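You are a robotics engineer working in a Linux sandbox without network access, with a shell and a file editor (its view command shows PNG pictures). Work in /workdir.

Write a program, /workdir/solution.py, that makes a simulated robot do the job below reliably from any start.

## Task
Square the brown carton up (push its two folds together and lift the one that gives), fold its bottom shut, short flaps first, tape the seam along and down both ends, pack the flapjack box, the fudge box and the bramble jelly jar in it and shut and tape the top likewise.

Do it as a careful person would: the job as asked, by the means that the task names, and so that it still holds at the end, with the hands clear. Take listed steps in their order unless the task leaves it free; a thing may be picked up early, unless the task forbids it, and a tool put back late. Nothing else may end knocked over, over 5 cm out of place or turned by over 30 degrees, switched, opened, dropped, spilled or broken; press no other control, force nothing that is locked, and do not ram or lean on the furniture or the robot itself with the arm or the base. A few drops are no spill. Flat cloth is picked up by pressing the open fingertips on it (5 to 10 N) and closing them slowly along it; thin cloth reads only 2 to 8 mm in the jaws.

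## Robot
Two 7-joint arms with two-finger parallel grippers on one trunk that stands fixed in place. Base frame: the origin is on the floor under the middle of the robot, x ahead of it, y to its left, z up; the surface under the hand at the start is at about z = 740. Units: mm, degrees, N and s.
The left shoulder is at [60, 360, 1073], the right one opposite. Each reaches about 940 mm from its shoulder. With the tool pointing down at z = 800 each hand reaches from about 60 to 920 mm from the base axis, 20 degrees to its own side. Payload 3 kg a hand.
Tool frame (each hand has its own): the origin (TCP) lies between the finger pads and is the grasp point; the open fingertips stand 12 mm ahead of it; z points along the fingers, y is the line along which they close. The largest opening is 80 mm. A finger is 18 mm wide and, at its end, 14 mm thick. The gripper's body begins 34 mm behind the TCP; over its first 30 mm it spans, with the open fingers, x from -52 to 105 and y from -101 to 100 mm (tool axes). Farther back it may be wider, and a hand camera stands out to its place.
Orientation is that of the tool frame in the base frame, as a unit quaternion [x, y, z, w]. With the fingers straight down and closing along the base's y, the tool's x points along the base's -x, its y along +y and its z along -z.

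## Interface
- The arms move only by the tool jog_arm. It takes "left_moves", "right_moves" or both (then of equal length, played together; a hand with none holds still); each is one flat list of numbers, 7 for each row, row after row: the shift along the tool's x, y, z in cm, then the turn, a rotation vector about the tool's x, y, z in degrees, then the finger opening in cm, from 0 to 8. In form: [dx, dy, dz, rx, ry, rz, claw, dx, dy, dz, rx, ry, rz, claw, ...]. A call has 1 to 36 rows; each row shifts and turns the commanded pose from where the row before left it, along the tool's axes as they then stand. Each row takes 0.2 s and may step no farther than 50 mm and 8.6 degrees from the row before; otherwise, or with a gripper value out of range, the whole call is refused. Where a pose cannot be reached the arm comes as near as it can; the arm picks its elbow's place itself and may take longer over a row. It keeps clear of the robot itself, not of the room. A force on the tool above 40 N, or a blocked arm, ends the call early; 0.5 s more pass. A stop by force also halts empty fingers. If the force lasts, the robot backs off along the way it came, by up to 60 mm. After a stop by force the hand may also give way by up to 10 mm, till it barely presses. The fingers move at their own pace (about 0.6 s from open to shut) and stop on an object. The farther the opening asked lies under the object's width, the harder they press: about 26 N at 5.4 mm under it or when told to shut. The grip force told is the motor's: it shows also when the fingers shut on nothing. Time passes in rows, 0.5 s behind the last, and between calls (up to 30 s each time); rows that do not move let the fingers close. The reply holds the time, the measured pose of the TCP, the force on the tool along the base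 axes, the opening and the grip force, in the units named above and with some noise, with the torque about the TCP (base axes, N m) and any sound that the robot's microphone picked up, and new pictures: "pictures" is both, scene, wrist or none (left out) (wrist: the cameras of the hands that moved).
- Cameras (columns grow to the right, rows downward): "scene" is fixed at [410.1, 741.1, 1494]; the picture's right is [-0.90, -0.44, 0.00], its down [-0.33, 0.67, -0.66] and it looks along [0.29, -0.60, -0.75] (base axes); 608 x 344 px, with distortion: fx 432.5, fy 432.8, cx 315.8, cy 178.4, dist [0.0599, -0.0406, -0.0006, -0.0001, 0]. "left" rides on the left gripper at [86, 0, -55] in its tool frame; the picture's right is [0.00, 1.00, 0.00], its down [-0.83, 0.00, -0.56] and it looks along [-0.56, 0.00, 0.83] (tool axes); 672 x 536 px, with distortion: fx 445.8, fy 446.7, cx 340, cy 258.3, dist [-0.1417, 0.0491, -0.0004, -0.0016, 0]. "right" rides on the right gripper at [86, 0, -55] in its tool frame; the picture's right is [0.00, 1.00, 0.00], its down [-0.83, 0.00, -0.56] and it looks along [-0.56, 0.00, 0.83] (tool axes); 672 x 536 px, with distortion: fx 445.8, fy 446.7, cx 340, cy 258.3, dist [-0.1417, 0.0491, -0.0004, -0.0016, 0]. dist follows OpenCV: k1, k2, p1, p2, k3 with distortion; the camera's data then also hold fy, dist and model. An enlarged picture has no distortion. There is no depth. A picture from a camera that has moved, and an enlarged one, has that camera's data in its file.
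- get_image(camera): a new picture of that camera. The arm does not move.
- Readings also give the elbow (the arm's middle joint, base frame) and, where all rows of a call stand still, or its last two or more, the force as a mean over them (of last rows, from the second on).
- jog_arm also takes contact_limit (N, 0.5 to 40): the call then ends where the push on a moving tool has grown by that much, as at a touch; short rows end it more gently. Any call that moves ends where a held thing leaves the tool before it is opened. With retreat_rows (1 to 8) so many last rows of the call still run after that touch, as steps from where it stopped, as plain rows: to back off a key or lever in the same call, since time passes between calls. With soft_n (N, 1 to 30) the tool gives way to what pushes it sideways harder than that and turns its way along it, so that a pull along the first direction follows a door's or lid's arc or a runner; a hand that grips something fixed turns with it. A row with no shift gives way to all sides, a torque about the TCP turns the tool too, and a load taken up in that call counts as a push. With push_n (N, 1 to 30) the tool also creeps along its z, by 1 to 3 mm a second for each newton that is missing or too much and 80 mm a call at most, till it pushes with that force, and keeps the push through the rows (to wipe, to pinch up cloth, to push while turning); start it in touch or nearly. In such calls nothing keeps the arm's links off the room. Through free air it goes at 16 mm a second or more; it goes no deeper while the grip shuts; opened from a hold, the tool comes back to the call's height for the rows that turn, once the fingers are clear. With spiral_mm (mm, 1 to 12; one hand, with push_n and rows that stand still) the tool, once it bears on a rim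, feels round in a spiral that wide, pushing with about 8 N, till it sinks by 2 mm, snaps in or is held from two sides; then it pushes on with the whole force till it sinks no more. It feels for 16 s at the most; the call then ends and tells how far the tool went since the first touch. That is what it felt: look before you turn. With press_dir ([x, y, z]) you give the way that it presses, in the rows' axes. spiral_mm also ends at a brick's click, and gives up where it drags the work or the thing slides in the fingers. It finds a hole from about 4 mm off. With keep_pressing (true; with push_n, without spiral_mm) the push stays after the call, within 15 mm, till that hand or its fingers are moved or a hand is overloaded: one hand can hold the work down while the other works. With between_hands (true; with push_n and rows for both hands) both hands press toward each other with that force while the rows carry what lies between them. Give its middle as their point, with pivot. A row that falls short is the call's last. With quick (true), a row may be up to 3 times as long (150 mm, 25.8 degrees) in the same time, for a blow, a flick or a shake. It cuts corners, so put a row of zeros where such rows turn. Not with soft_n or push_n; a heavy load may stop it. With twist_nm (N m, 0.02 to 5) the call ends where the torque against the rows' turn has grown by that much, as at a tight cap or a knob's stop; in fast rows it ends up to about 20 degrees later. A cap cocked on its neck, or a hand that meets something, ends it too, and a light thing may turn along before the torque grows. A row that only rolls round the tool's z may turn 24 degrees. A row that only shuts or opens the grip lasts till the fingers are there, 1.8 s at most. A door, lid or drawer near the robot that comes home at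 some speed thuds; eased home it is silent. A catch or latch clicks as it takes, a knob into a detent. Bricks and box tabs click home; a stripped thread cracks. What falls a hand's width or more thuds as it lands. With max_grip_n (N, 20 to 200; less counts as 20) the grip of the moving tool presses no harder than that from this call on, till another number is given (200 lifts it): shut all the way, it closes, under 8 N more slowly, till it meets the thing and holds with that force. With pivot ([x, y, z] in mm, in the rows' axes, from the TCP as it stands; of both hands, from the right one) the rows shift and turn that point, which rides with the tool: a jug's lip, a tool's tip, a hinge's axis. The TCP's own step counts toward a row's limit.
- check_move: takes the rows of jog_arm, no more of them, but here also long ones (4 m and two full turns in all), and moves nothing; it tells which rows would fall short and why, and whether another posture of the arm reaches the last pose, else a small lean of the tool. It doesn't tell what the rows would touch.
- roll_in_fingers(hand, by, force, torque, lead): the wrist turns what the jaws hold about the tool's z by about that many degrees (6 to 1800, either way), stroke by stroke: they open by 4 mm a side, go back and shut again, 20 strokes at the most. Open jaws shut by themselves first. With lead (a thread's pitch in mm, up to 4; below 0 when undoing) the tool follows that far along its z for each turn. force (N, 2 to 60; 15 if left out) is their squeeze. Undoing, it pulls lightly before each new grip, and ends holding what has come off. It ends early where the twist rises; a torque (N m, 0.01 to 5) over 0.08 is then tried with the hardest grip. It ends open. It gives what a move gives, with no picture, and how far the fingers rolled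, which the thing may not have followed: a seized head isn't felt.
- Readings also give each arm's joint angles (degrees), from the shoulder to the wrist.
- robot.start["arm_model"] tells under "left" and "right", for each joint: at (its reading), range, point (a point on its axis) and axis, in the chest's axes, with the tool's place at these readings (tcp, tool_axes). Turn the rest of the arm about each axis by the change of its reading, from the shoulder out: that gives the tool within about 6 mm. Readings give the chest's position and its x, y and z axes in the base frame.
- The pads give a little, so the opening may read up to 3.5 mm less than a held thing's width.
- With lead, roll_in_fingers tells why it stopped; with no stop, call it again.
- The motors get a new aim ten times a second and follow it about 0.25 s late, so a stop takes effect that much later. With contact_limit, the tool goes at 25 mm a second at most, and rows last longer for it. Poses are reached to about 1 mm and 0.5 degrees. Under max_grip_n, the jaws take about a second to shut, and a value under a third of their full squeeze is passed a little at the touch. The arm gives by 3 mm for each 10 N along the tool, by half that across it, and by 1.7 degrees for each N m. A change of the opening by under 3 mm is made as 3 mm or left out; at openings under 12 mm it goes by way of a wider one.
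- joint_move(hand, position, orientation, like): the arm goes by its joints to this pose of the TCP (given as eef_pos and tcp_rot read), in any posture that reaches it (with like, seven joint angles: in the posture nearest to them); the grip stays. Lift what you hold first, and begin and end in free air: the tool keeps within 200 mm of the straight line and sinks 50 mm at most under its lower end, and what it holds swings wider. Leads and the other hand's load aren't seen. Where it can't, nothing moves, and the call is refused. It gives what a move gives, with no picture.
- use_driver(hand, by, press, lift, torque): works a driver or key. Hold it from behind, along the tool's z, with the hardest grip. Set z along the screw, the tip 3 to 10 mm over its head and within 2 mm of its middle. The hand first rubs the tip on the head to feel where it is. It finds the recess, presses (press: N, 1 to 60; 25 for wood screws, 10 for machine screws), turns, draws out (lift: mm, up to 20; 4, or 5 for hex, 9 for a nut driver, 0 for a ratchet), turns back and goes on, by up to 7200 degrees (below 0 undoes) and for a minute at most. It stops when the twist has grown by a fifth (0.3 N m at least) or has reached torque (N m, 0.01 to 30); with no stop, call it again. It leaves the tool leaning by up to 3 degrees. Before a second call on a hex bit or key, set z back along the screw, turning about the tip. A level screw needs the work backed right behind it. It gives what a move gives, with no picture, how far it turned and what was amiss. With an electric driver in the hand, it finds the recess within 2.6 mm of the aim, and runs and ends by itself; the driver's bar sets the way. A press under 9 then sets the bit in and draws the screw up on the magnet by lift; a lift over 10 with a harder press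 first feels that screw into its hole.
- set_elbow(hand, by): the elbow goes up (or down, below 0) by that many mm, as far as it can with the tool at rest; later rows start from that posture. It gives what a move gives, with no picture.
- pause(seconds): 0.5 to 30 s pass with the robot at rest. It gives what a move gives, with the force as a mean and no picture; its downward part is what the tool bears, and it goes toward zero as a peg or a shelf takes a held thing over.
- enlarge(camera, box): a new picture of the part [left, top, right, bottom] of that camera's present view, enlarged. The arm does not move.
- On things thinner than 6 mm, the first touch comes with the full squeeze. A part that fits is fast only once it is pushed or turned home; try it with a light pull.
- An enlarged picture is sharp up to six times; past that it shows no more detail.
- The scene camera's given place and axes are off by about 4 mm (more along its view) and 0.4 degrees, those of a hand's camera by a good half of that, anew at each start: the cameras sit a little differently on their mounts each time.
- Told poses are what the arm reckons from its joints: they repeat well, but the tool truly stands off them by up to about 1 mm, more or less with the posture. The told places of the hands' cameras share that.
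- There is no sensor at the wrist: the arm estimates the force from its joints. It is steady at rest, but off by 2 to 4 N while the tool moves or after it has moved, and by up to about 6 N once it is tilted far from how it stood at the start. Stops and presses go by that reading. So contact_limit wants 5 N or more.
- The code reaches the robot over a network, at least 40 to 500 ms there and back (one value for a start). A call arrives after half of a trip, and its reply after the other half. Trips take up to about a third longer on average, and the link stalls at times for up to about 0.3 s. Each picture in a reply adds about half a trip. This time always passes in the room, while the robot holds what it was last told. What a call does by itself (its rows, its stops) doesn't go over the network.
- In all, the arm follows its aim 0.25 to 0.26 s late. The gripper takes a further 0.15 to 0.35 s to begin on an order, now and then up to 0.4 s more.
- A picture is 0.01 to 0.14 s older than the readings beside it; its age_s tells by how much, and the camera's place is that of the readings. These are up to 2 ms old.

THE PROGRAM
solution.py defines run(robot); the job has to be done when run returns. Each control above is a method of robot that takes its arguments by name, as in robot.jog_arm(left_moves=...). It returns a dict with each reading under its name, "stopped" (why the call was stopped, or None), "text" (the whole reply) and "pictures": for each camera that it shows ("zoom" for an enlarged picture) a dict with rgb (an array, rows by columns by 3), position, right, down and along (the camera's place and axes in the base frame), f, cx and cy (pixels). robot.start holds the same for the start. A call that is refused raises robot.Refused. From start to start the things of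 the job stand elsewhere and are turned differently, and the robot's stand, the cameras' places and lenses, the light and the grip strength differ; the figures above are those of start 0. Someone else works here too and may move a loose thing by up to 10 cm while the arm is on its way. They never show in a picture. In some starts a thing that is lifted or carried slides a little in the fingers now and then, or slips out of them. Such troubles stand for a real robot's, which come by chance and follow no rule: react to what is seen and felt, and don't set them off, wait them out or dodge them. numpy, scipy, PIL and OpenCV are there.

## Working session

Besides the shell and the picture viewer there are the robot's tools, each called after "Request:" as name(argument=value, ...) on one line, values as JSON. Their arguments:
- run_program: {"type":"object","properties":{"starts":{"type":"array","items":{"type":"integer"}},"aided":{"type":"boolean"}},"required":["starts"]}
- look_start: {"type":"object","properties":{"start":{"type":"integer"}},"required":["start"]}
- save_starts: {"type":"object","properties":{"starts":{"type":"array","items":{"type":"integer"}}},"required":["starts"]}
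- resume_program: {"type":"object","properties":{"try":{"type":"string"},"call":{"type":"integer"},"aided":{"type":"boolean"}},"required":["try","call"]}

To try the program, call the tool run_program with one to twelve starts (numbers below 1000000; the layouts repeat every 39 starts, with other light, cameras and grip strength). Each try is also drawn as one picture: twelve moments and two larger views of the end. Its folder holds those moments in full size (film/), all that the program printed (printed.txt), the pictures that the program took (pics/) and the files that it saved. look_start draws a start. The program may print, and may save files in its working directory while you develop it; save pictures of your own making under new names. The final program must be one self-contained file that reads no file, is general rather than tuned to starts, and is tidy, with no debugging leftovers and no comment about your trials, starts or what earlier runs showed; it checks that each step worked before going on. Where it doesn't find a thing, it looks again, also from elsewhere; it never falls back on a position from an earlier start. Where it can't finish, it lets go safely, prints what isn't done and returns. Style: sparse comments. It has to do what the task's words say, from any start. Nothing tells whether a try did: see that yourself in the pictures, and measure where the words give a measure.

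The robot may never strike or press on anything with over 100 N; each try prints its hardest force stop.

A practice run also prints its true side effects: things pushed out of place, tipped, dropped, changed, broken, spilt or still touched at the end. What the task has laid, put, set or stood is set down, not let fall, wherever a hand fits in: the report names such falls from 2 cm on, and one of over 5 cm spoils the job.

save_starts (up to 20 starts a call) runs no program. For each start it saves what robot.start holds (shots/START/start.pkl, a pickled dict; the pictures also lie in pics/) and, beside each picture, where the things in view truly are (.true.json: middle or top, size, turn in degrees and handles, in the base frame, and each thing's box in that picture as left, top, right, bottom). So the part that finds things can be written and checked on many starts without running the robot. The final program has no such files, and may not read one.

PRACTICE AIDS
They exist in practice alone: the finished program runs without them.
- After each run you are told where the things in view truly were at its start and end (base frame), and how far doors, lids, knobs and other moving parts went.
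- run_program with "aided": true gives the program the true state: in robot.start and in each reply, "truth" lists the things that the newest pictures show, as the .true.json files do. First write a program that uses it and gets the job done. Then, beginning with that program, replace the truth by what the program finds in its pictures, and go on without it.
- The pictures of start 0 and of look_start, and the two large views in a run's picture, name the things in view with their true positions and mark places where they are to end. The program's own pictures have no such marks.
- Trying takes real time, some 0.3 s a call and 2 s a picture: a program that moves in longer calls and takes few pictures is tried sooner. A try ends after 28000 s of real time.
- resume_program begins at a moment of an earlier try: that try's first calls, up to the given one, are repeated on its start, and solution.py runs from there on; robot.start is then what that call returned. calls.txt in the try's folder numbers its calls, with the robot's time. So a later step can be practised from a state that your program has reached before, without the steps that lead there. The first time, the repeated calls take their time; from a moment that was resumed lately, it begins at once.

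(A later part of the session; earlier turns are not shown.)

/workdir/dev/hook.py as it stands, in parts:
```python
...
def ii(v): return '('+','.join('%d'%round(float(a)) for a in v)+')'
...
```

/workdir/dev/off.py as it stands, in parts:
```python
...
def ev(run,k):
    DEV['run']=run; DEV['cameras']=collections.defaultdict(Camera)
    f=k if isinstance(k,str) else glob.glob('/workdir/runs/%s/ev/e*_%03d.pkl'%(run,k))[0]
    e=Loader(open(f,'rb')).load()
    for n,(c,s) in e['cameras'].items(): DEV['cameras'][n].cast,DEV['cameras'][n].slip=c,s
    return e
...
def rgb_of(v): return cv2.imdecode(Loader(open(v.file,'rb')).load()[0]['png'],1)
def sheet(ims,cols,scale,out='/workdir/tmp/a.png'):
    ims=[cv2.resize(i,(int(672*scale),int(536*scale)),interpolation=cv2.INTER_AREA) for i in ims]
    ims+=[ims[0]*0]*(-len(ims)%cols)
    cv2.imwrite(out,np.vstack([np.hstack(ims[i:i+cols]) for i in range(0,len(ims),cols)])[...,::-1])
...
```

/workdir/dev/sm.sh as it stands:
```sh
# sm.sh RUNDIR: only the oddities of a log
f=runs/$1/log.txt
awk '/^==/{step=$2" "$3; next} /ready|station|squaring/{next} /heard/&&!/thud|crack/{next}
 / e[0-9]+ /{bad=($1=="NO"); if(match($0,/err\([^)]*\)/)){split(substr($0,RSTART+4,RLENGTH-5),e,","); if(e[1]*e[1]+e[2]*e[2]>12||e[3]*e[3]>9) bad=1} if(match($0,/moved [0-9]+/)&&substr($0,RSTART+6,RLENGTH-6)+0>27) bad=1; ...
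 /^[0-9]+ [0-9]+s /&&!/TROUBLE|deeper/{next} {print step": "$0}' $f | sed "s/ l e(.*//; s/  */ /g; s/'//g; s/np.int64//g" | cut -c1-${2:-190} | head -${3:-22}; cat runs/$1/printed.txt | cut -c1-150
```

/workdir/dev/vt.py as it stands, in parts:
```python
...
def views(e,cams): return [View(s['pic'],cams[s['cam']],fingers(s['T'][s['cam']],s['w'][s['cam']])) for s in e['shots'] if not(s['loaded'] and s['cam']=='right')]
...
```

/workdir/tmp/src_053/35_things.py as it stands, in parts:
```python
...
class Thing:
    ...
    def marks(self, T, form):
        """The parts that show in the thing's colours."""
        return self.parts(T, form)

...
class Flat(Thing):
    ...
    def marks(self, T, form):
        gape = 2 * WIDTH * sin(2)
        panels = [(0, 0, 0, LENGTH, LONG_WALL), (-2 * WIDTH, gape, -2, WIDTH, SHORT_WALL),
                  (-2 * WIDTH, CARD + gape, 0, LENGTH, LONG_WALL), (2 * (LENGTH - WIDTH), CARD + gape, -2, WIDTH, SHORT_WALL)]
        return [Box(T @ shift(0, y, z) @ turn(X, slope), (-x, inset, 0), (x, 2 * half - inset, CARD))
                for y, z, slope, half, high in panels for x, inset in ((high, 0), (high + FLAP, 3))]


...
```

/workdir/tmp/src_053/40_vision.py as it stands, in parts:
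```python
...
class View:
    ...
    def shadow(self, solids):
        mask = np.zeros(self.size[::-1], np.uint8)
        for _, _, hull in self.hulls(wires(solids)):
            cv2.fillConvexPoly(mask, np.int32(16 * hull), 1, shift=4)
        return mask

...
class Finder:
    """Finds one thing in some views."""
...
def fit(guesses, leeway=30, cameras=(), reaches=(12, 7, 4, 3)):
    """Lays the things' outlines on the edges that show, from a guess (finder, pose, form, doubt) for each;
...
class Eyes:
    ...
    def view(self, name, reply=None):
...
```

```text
truly, at the end (base frame, mm): brown carton middle [525.0, 91.0, 883.0], turned 168.0 degrees; flapjack box middle [595.0, 378.0, 772.0], turned 173.0 degrees; brown carton inside top [508.0, 11.0, 928.0], turned 168.0 degrees; fudge box middle [473.0, 352.0, 770.0], turned 26.0 degrees; bramble jelly jar middle [672.0, 261.0, 783.0], turned 1.0 degrees; brown carton back bottom flap middle [482.0, -103.0, 954.0], turned to -60.6 degrees (shut 90.0, open 0.0); brown carton back wall middle [489.0, -69.0, 883.0], turned to 90.8 degrees (shut 90.0, open 0.0); brown carton front bottom flap middle [532.0, 126.0, 954.0], turned to -60.2 degrees (shut 90.0, open 0.0); blue tape gun middle [573.0, -300.0, 781.0], turned 5.0 degrees; brown carton left bottom flap middle [585.0, -5.0, 946.0], turned to 67.3 degrees (shut 90.0, open 0.0); brown carton right bottom flap middle [430.0, 27.0, 945.0], turned to 69.0 degrees (shut 90.0, open 0.0); brown carton back top flap middle [489.0, -69.0, 792.0], turned to 0.4 degrees (shut 90.0, open 0.0); brown carton left wall middle [621.0, -13.0, 883.0], turned to 89.2 degrees (shut 90.0, open 0.0); brown carton right wall middle [393.0, 35.0, 883.0], turned to 89.2 degrees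 (shut 90.0, open 0.0); mandarin middle [339.0, 779.0, 878.0], turned 160.0 degrees; orange middle [281.0, 728.0, 832.0], turned -86.0 degrees
truly, parts that move: brown carton back wall turns from 90 (shut) to 0 (open) degrees: 178 at the start, 47.4 to 178 on the way, 90.8 at the end; brown carton back top flap turns from 90 (shut) to 0 (open) degrees: 0 at the start, -0.1 to 0.4 on the way, 0.4 at the end; brown carton back bottom flap turns from 90 (shut) to 0 (open) degrees: 0 at the start, -106.2 to 0 on the way, -60.6 at the end; brown carton front top flap turns from 90 (shut) to 0 (open) degrees: 0 at the start, 0 to 0.5 on the way, 0.5 at the end; brown carton left wall turns from 90 (shut) to 0 (open) degrees: 2 at the start, 2 to 132.6 on the way, 89.2 at the end; brown carton front bottom flap turns from 90 (shut) to 0 (open) degrees: 0 at the start, -105.7 to 0 on the way, -60.2 at the end; brown carton left top flap turns from 90 (shut) to 0 (open) degrees: 0 at the start, 0 to 0 on the way, 0 at the end; brown carton left bottom flap turns from 90 (shut) to 0 (open) degrees: 0 at the start, 0 to 112.4 on the way, 67.3 at the end
Stopped: the short flaps did not stay folded. Not done: fold the bottom shut, tape the bottom, turn the carton over, pack the flapjack box, pack the fudge box, pack the bramble jelly jar, fold the top shut, tape the top.

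start 68: the program ran to its end; ended at 569 s after 210 calls; force stops 3, the hardest at 40 N; side effects: none; picture: runs/055_start68/film.png
truly, at the start (base frame, mm): brown carton middle [635.0, 125.0, 754.0], turned -91.0 degrees; flapjack box middle [700.0, 439.0, 769.0], turned -21.0 degrees; brown carton inside top [591.0, 126.0, 835.0], turned -91.0 degrees; fudge box middle [533.0, 438.0, 767.0], turned -20.0 degrees; bramble jelly jar middle [643.0, 285.0, 783.0], turned -57.0 degrees; brown carton back bottom flap middle [542.0, -34.0, 763.0], turned to 0.0 degrees (shut 90.0, open 0.0); brown carton back wall middle [634.0, -35.0, 763.0], turned to 178.0 degrees (shut 90.0, open 0.0); packing board middle [634.0, 25.0, 746.0], turned -91.0 degrees; brown carton front bottom flap middle [544.0, 126.0, 754.0], turned to 0.0 degrees (shut 90.0, open 0.0); brown carton left bottom flap middle [548.0, 161.0, 760.0], turned to 0.0 degrees (shut 90.0, open 0.0); brown carton back top flap middle [725.0, -36.0, 763.0], turned to 0.0 degrees (shut 90.0, open 0.0); brown carton left wall middle [636.0, 160.0, 760.0], turned to 2.0 degrees (shut 90.0, open 0.0); brown carton front top flap middle [727.0, 124.0, 754.0], turned to 0.0 degrees (shut 90.0, open 0.0); brown carton left top flap middle [723.0, 159.0, 760.0], turned to 0.0 degrees (shut 90.0, open 0.0); blue tape gun middle [634.0, -278.0, 781.0], turned 4.0 degrees
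truly, at the end (base frame, mm): brown carton middle [625.0, 113.0, 871.0], turned -108.0 degrees; flapjack box middle [700.0, 440.0, 769.0], turned -21.0 degrees; fudge box middle [533.0, 439.0, 767.0], turned -19.0 degrees; bramble jelly jar middle [643.0, 285.0, 783.0], turned -57.0 degrees; brown carton back top flap middle [487.0, -13.0, 870.0], turned to -0.0 degrees (shut 90.0, open 0.0); brown carton right top flap middle [515.0, 61.0, 987.0], turned to 0.2 degrees (shut 90.0, open 0.0); brown carton back wall middle [573.0, -42.0, 870.0], turned to 91.1 degrees (shut 90.0, open 0.0); brown carton right wall middle [598.0, 33.0, 987.0], turned to 88.9 degrees (shut 90.0, open 0.0); brown carton back bottom flap middle [634.0, -19.0, 871.0], turned to 90.1 degrees (shut 90.0, open 0.0); blue tape gun middle [635.0, -276.0, 781.0], turned 5.0 degrees; brown carton front top flap middle [538.0, 141.0, 871.0], turned to 1.2 degrees (shut 90.0, open 0.0); brown carton front bottom flap middle [660.0, 59.0, 870.0], turned to 90.2 degrees (shut 90.0, open 0.0)
truly, parts that move: brown carton back bottom flap turns from 90 (shut) to 0 (open) degrees: 0 at the start, -105.7 to 90.6 on the way, 90.1 at the end; brown carton back wall turns from 90 (shut) to 0 (open) degrees: 178 at the start, 47.6 to 178 on the way, 91.1 at the end; brown carton front bottom flap turns from 90 (shut) to 0 (open) degrees: 0 at the start, -105.3 to 90.3 on the way, 90.2 at the end; brown carton left bottom flap turns from 90 (shut) to 0 (open) degrees: 0 at the start, 0 to 108.7 on the way, 89.9 at the end; brown carton back top flap turns from 90 (shut) to 0 (open) degrees: 0 at the start, 0 to 1.9 on the way, -0 at the end; brown carton left wall turns from 90 (shut) to 0 (open) degrees: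 2 at the start, 2 to 132.4 on the way, 88.9 at the end; brown carton front top flap turns from 90 (shut) to 0 (open) degrees: 0 at the start, -0.3 to 1.3 on the way, 1.2 at the end; brown carton left top flap turns from 90 (shut) to 0 (open) degrees: 0 at the start, 0 to 0.1 on the way, 0.1 at the end
Stopped: the carton did not tip over. Not done: turn the carton over, pack the flapjack box, pack the fudge box, pack the bramble jelly jar, fold the top shut, tape the top.

start 96: the program ran to its end; ended at 782 s after 361 calls; force stops 0; side effects: none; picture: runs/055_start96/film.png
truly, at the start (base frame, mm): brown carton middle [630.0, 114.0, 754.0], turned -90.0 degrees; flapjack box middle [616.0, 299.0, 772.0], turned -62.0 degrees; brown carton inside top [585.0, 114.0, 835.0], turned -90.0 degrees; fudge box middle [520.0, 430.0, 767.0], turned 146.0 degrees; bramble jelly jar middle [655.0, 473.0, 766.0], turned 3.0 degrees; brown carton back bottom flap middle [539.0, -46.0, 763.0], turned to 0.0 degrees (shut 90.0, open 0.0); brown carton back wall middle [631.0, -46.0, 763.0], turned to 178.0 degrees (shut 90.0, open 0.0); packing board middle [630.0, 14.0, 746.0], turned -90.0 degrees; apple middle [324.0, 774.0, 891.0], turned -2.0 degrees; orange middle [331.0, 728.0, 832.0], turned -86.0 degrees; brown carton front bottom flap middle [539.0, 113.0, 754.0], turned to 0.0 degrees (shut 90.0, open 0.0); apple middle [398.0, 754.0, 827.0], turned -160.0 degrees; brown carton left bottom flap middle [542.0, 149.0, 760.0], turned to 0.0 degrees (shut 90.0, open 0.0); brown carton back top flap middle [722.0, -46.0, 763.0], turned to 0.0 degrees (shut 90.0, open 0.0); brown carton left wall middle [630.0, 149.0, 760.0], turned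 to 2.0 degrees (shut 90.0, open 0.0); fruit bowl middle [350.0, 789.0, 817.0], turned 180.0 degrees
truly, at the end (base frame, mm): blue tape gun middle [713.0, -278.0, 781.0], turned 6.0 degrees; fruit bowl middle [350.0, 789.0, 817.0], turned 180.0 degrees
truly, parts that move: brown carton back bottom flap turns from 90 (shut) to 0 (open) degrees: 0 at the start, -106.1 to 91.2 on the way, 90 at the end; brown carton back wall turns from 90 (shut) to 0 (open) degrees: 178 at the start, 47.3 to 178 on the way, 90.1 at the end; brown carton front bottom flap turns from 90 (shut) to 0 (open) degrees: 0 at the start, -106.2 to 90.3 on the way, 90 at the end; brown carton left bottom flap turns from 90 (shut) to 0 (open) degrees: 0 at the start, 0 to 112.3 on the way, 89.7 at the end; brown carton back top flap turns from 90 (shut) to 0 (open) degrees: 0 at the start, -104 to 89.9 on the way, 47.2 at the end; brown carton left wall turns from 90 (shut) to 0 (open) degrees: 2 at the start, 2 to 132.7 on the way, 89.9 at the end; brown carton left top flap turns from 90 (shut) to 0 (open) degrees: 0 at the start, 0 to 108.6 on the way, 89.6 at the end; brown carton front top flap turns from 90 (shut) to 0 (open) degrees: 0 at the start, -101.5 to 90.3 on the way, 88 at the end
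Stopped: there is no place on the board where both arms can work. Not done: tape the top.
```

```bash
cd /workdir; for s in 53 60 61 62; do echo "== $s"; sh dev/sm.sh 055_start$s 170 40 | grep -v "room \|astray [12]\|Stopped"; done
```

```text
== 53
11 make_room: 182 468s TROUBLE the arms have no way to their next move
11 make_room: 201 508s TROUBLE the arms have no way to their next move
11 make_room: 220 548s TROUBLE the arms have no way to their next move
11 make_room: end call 230 real 1411 s cpu 240
== 60
2 make_room: NO 38 e10 confirm fudge box 1.1 2.3 0.05 4 57.3 47 err(-51.9,5.1,1.6) 
2 make_room: 41 e11 find fudge box [0.7 0.99 84] err(-0.4,-0.8,0.1) moved 53 (0,0,0)
2 make_room: 43 132s TROUBLE the arms have no way to their next move
4 tip_over: ! 97 swerve right (144,77,-142,161,44,81,-34) (145,31,-152,165,84,49,-117) (123,40,-133,165,90,63,-119) other (16,74,48,27,-1,94,-98)
4 tip_over: astray 84
4 tip_over: 122 e22 find carton [0.5 0.52 327] err(0.0,-9.6,-5.6) moved 8 (5,0,0,1,-1)
5 spread_long_flaps: NO 126 e24 confirm carton 19.0 0.4 0.53 374 24.0 380 err(0.0,-9.6,-5.6) 
8 tape: 199 487s deeper
8 tape: ! 206 jog_arm {the right upper arm leant on something, up to 8 N: }
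8 tape: ! 207 jog_arm {the right upper arm leant on something, up to 5 N: }
8 tape: 207 513s deeper
8 tape: 208 514s deeper
8 tape: 209 515s deeper
8 tape: 212 520s deeper
8 tape: 213 521s deeper
8 tape: 214 522s deeper
8 tape: 228 543s TROUBLE the tape does not lie along the seam and down both ends
8 tape: ! 250 swerve right (-36,14,-10,153,2,26,-8) (-36,-24,-11,145,-6,72,-2) (-35,-15,-12,152,-6,56,-3) other (-21,53,85,85,-44,78,-39)
8 tape: ! 250 jog_arm stopped in row 8 (right hand): the held thing left the tool; the commanded pose is now the measured one {}
8 tape: 250 582s TROUBLE a move was stopped in row 8 (right hand): the held thing left the tool
8 tape: 254 e46 find tape gun [0.7 0.99 77] err(1.7,1.0,0.3) moved 114 
8 tape: 256 593s TROUBLE the arms have no way to their next move
8 tape: end call 260 real 1355 s cpu 210
== 61
3 square_up: NO 67 e14 confirm flat carton 18.9 0.8 0.21 57 29.4 219 err(0.7,7.4,9.1) 
3 square_up: astray 35
3 square_up: 74 214s TROUBLE the arms have no way to their next move
3 square_up: end call 94 real 625 s cpu 201
== 62
3 square_up: ! 43 joint_move stopped (right hand): the force on the tool passed its limit at 40 N (the readings are from after the stop); t {}
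3 square_up: 43 138s TROUBLE a move was stopped (right hand): the force on the tool passed its limit at 40 N (the readings are from after the stop)
8 tape: ! 151 jog_arm {the right upper arm leant on something, up to 8 N: }
8 tape: ! 152 jog_arm {the right upper arm leant on something, up to 7 N: }
8 tape: 152 418s deeper
8 tape: 153 419s deeper
8 tape: 154 420s deeper
8 tape: 157 425s deeper
8 tape: 158 426s deeper
8 tape: 172 447s TROUBLE the tape does not lie along the seam and down both ends
8 tape: ! 197 jog_arm {the right upper arm leant on something, up to 9 N: }
8 tape: ! 198 jog_arm {the right upper arm leant on something, up to 8 N: }
8 tape: 198 510s deeper
8 tape: 199 511s deeper
8 tape: 200 512s deeper
8 tape: 203 517s deeper
8 tape: 217 539s TROUBLE the tape does not lie along the seam and down both ends
8 tape: ! 228 jog_arm stopped in row 11 (right hand): the held thing left the tool; the commanded pose is now the measured one {heard: thud}
8 tape: 228 558s TROUBLE a move was stopped in row 11 (right hand): the held thing left the tool
8 tape: end call 232 real 1457 s cpu 183
```

```bash
cd /workdir; for s in 51 67 64 68 96 70 77 44; do echo "== $s"; sh dev/sm.sh 055_start$s 170 24 | grep -v "room \|astray [12]\|Stopped"; done
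```

```text
== 51
8 tape: ! 101 swerve right (74,57,-64,123,62,63,-35) (92,43,-97,118,39,86,-26) (81,50,-76,125,52,69,-31) other (68,-55,-41,151,-32,65,-6)
8 tape: ! 101 jog_arm stopped in row 5 (right hand): the held thing left the tool; the commanded pose is now the measured one {}
8 tape: 101 270s TROUBLE a move was stopped in row 5 (right hand): the held thing left the tool
8 tape: 128 335s deeper
8 tape: 130 339s deeper
8 tape: refused it found no way there; nothing moved
9 tip_over: astray 31
9 tip_over: astray 31
9 tip_over: astray 31
15 pack: 225 e47 find bramble jelly jar [0.8 0.88 42, 1.0 0.39 27] err(0.1,-0.7,0.0) moved 30 (0,0,0)
16 fold_short_flaps: NO 253 e53 (0,0,0,0,1)
16 fold_short_flaps: 253 590s TROUBLE the short flaps did not stay folded
16 fold_short_flaps: NO 267 e56 (0,0,0,0,1)
16 fold_short_flaps: 267 627s TROUBLE the short flaps did not stay folded
16 fold_short_flaps: NO 281 e59 (0,0,0,0,1)
== 67
6 fold_short_flaps: NO 76 e18 (0,0,0,0,1)
6 fold_short_flaps: 76 207s TROUBLE the short flaps did not stay folded
6 fold_short_flaps: NO 90 e21 (0,0,0,0,1)
6 fold_short_flaps: 90 244s TROUBLE the short flaps did not stay folded
6 fold_short_flaps: NO 104 e24 (0,0,0,0,1)
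6 fold_short_flaps: 104 280s TROUBLE the short flaps did not stay folded
6 fold_short_flaps: end call 108 real 781 s cpu 219
== 64
0 survey: 12 e1 find flat carton [0.2 0.50 971] err(-2.9,-2.9,-0.3) 
6 fold_short_flaps: NO 75 e18 (0,0,0,0,1)
6 fold_short_flaps: 75 249s TROUBLE the short flaps did not stay folded
6 fold_short_flaps: NO 89 e21 (0,0,0,0,1)
6 fold_short_flaps: 89 290s TROUBLE the short flaps did not stay folded
6 fold_short_flaps: NO 103 e24 (0,0,0,0,1)
6 fold_short_flaps: 103 331s TROUBLE the short flaps did not stay folded
6 fold_short_flaps: end call 107 real 789 s cpu 171
== 68
8 tape: refused it found no way there; nothing moved
10 tip_over: ! 150 jog_arm stopped in row 6 (left hand): the force on the tool passed its limit at 40 N (the readings are from after the {}
10 tip_over: 150 431s TROUBLE (trying) a move was stopped in row 6 (left hand): the force on the tool passed its limit at 40 N (the readings are from after the stop)
10 tip_over: NO 156 e32 find carton [None] err(0.7,0.4,89.3) (-1,0,0,0,0)
10 tip_over: NO 160 e33 find carton [None] err(0.7,0.4,89.3) (-1,0,0,0,0)
10 tip_over: NO 164 e34 find carton [None] err(0.7,0.4,89.3) (-1,0,0,0,0)
10 tip_over: 164 460s TROUBLE the carton did not tip over
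10 tip_over: ! 171 jog_arm stopped in row 6 (left hand): the force on the tool passed its limit at 40 N (the readings are from after the {}
10 tip_over: 171 480s TROUBLE (trying) a move was stopped in row 6 (left hand): the force on the tool passed its limit at 40 N (the readings are from after the stop)
10 tip_over: NO 177 e36 find carton [None] err(0.7,0.4,89.3) (-1,0,0,0,0)
10 tip_over: NO 181 e37 find carton [None] err(0.7,0.4,89.3) (-1,0,0,0,0)
10 tip_over: NO 185 e38 find carton [None] err(0.7,0.4,89.3) (-1,0,0,0,0)
10 tip_over: 185 509s TROUBLE the carton did not tip over
10 tip_over: ! 192 jog_arm stopped in row 6 (left hand): the force on the tool passed its limit at 40 N (the readings are from after the {}
10 tip_over: 192 528s TROUBLE (trying) a move was stopped in row 6 (left hand): the force on the tool passed its limit at 40 N (the readings are from after the stop)
== 96
8 tape: refused it found no way there; nothing moved
13 pack: ! 179 jog_arm stopped in row 10 (left hand): the held thing left the tool; the commanded pose is now the measured one {}
13 pack: 179 447s TROUBLE a move was stopped in row 10 (left hand): the held thing left the tool
15 pack: ! 242 jog_arm stopped in row 8 (left hand): the held thing left the tool; the commanded pose is now the measured one {heard: thud}
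15 pack: 242 557s TROUBLE a move was stopped in row 8 (left hand): the held thing left the tool
18 tape: ! 301 swerve right (48,44,-44,115,39,52,-25) (65,18,-65,109,15,77,-11) (56,34,-53,117,30,59,-20) other (81,-45,-58,150,-41,51,-2)
18 tape: ! 301 jog_arm stopped in row 5 (right hand): the held thing left the tool; the commanded pose is now the measured one {}
18 tape: 301 671s TROUBLE a move was stopped in row 5 (right hand): the held thing left the tool
18 tape: 319 705s deeper
18 tape: 320 706s deeper
18 tape: 321 706s deeper
18 tape: 330 735s deeper
18 tape: 331 736s deeper
18 tape: 332 736s deeper
18 tape: 335 741s deeper
18 tape: 336 742s deeper
18 tape: 337 743s deeper
18 tape: ! 341 jog_arm {heard: thud, thud}
18 tape: refused it found no way there; nothing moved
18 tape: refused it found no way there; nothing moved
== 70
4 tip_over: 103 e19 find carton [0.3 0.80 725] err(1.9,1.7,0.4) moved 40 (4,1,0,1,0)
8 tape: 170 e33 find carton [0.4 0.70 613] err(1.4,2.1,0.1) moved 29 (-1,43,80,46,81)
8 tape: ! 193 jog_arm {the right upper arm leant on something, up to 10 N: }
8 tape: ! 194 jog_arm {the right upper arm leant on something, up to 10 N: }
8 tape: 194 538s deeper
18 tape: NO 346 e69 confirm carton 4.1 2.4 0.47 135 11.4 185 err(1.1,1.7,0.3) 
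18 tape: end call 379 real 2158 s cpu 236
== 77
8 tape: ! 160 jog_arm {the right upper arm leant on something, up to 8 N: }
8 tape: ! 161 jog_arm {the right upper arm leant on something, up to 8 N: }
8 tape: 161 410s deeper
8 tape: 162 410s deeper
18 tape: refused it found no way there; nothing moved
18 tape: end call 350 real 1992 s cpu 226
== 44
8 tape: refused it found no way there; nothing moved
18 tape: 269 618s deeper
18 tape: refused it found no way there; nothing moved
18 tape: end call 287 real 1650 s cpu 209
```

```bash
cd /workdir; cat > tmp/c8.py <<'EOF'
exec(open('/workdir/dev/off.py').read())
def rate(thing,carton,form):
    finder = Finder(thing, carton.views)
    found, = fit([(finder, carton.pose, form, thing.doubt)], reaches=(7, 4, 3))
    strange = sum((view.shadow(thing.marks(*found[:2])) * (m < -.3)).sum() for view, m in zip(finder.views, finder.maps))
    return found.count,int(strange)
ims=[]
for run,k in (('055_start51',53),('055_start67',18),('055_start64',18)):
    e=ev(run,k); c=e['thing']; b=e['args'][0]
    print(run,ii(c.form),ii(b.form),len(c.views),rate(c,c,c.form),[rate(c,c,np.where(np.arange(5)==k,(0,*b.up*2),c.form)) for k in (2,4)])
    for v in c.views[:2]:
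        im=rgb_of(v).copy(); ims.append(im)
sheet(ims,3,.7)
EOF
python3 tmp/c8.py
```

```text
055_start51 (2,-60,65,-60,64) (2,-60,3,-60,0) 2 (np.int64(316), 11239) [(np.int64(312), 14775), (np.int64(347), 11663)]
055_start67 (0,-59,68,-55,63) (0,-60,0,-56,1) 2 (np.int64(437), 2006) [(np.int64(401), 8132), (np.int64(456), 1974)]
055_start64 (0,-60,67,-60,67) (0,-61,0,-58,1) 2 (np.int64(429), 1333) [(np.int64(412), 6842), (np.int64(454), 1393)]
```

View /workdir/tmp/a.png

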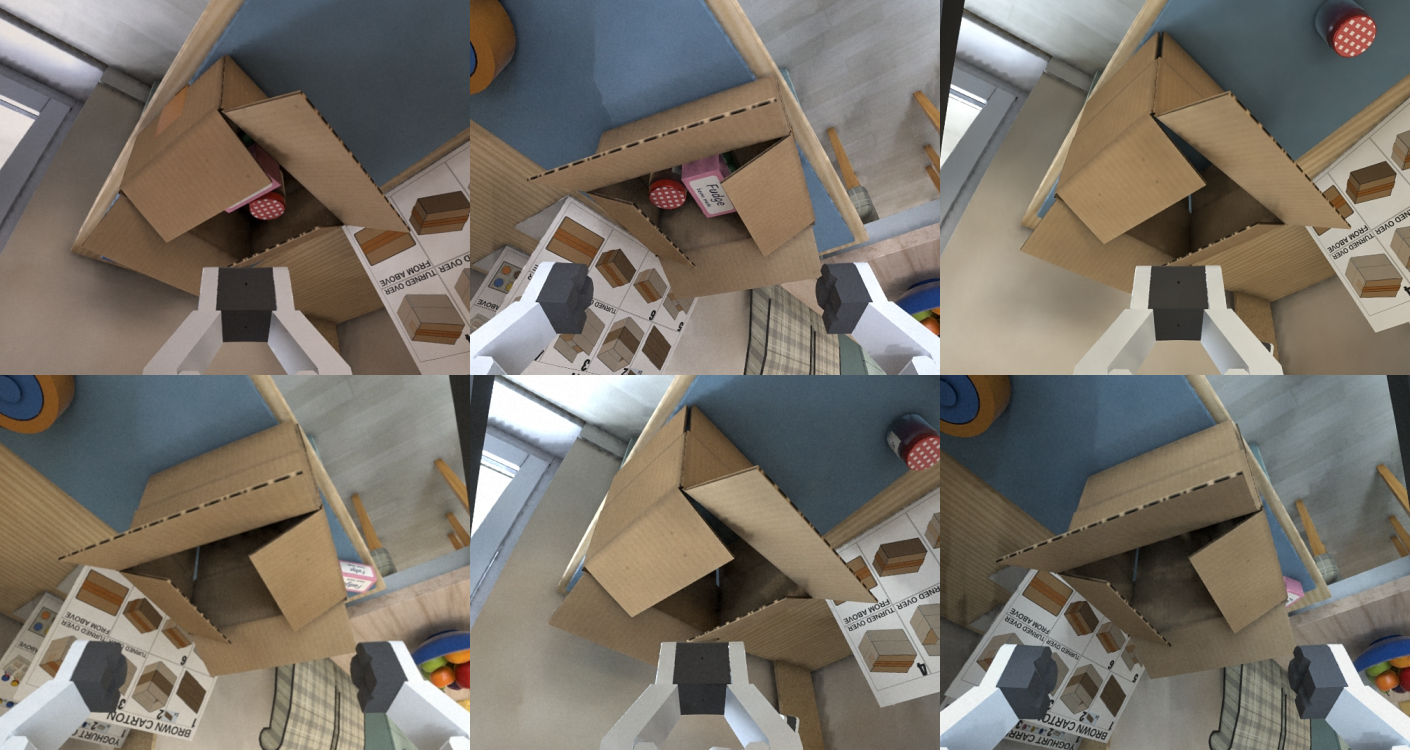

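```bash
cd /workdir; wc -l src/* dev/*; ls
```

```text
   173 src/10_geom.py
   163 src/20_arm.py
   166 src/30_bot.py
   148 src/35_things.py
   277 src/40_vision.py
   855 src/50_job.py
     1 dev/build.sh
    46 dev/cam.py
    95 dev/dry.py
     4 dev/drys.sh
     2 dev/e.py
    21 dev/e1.py
     2 dev/e_full.py
     7 dev/ed.py
    10 dev/ev.py
     4 dev/final.py
   119 dev/hook.py
    36 dev/kin.py
     1 dev/last.sh
     2 dev/lg.sh
    42 dev/lib0.py
   109 dev/lib1.py
    16 dev/montage.py
    26 dev/off.py
    90 dev/plan.py
     5 dev/sm.sh
    23 dev/sv.py
    33 dev/vt.py
  2476 total
__pycache__
dev
pics
runs
shots
solution.py
src
start0
tmp
```

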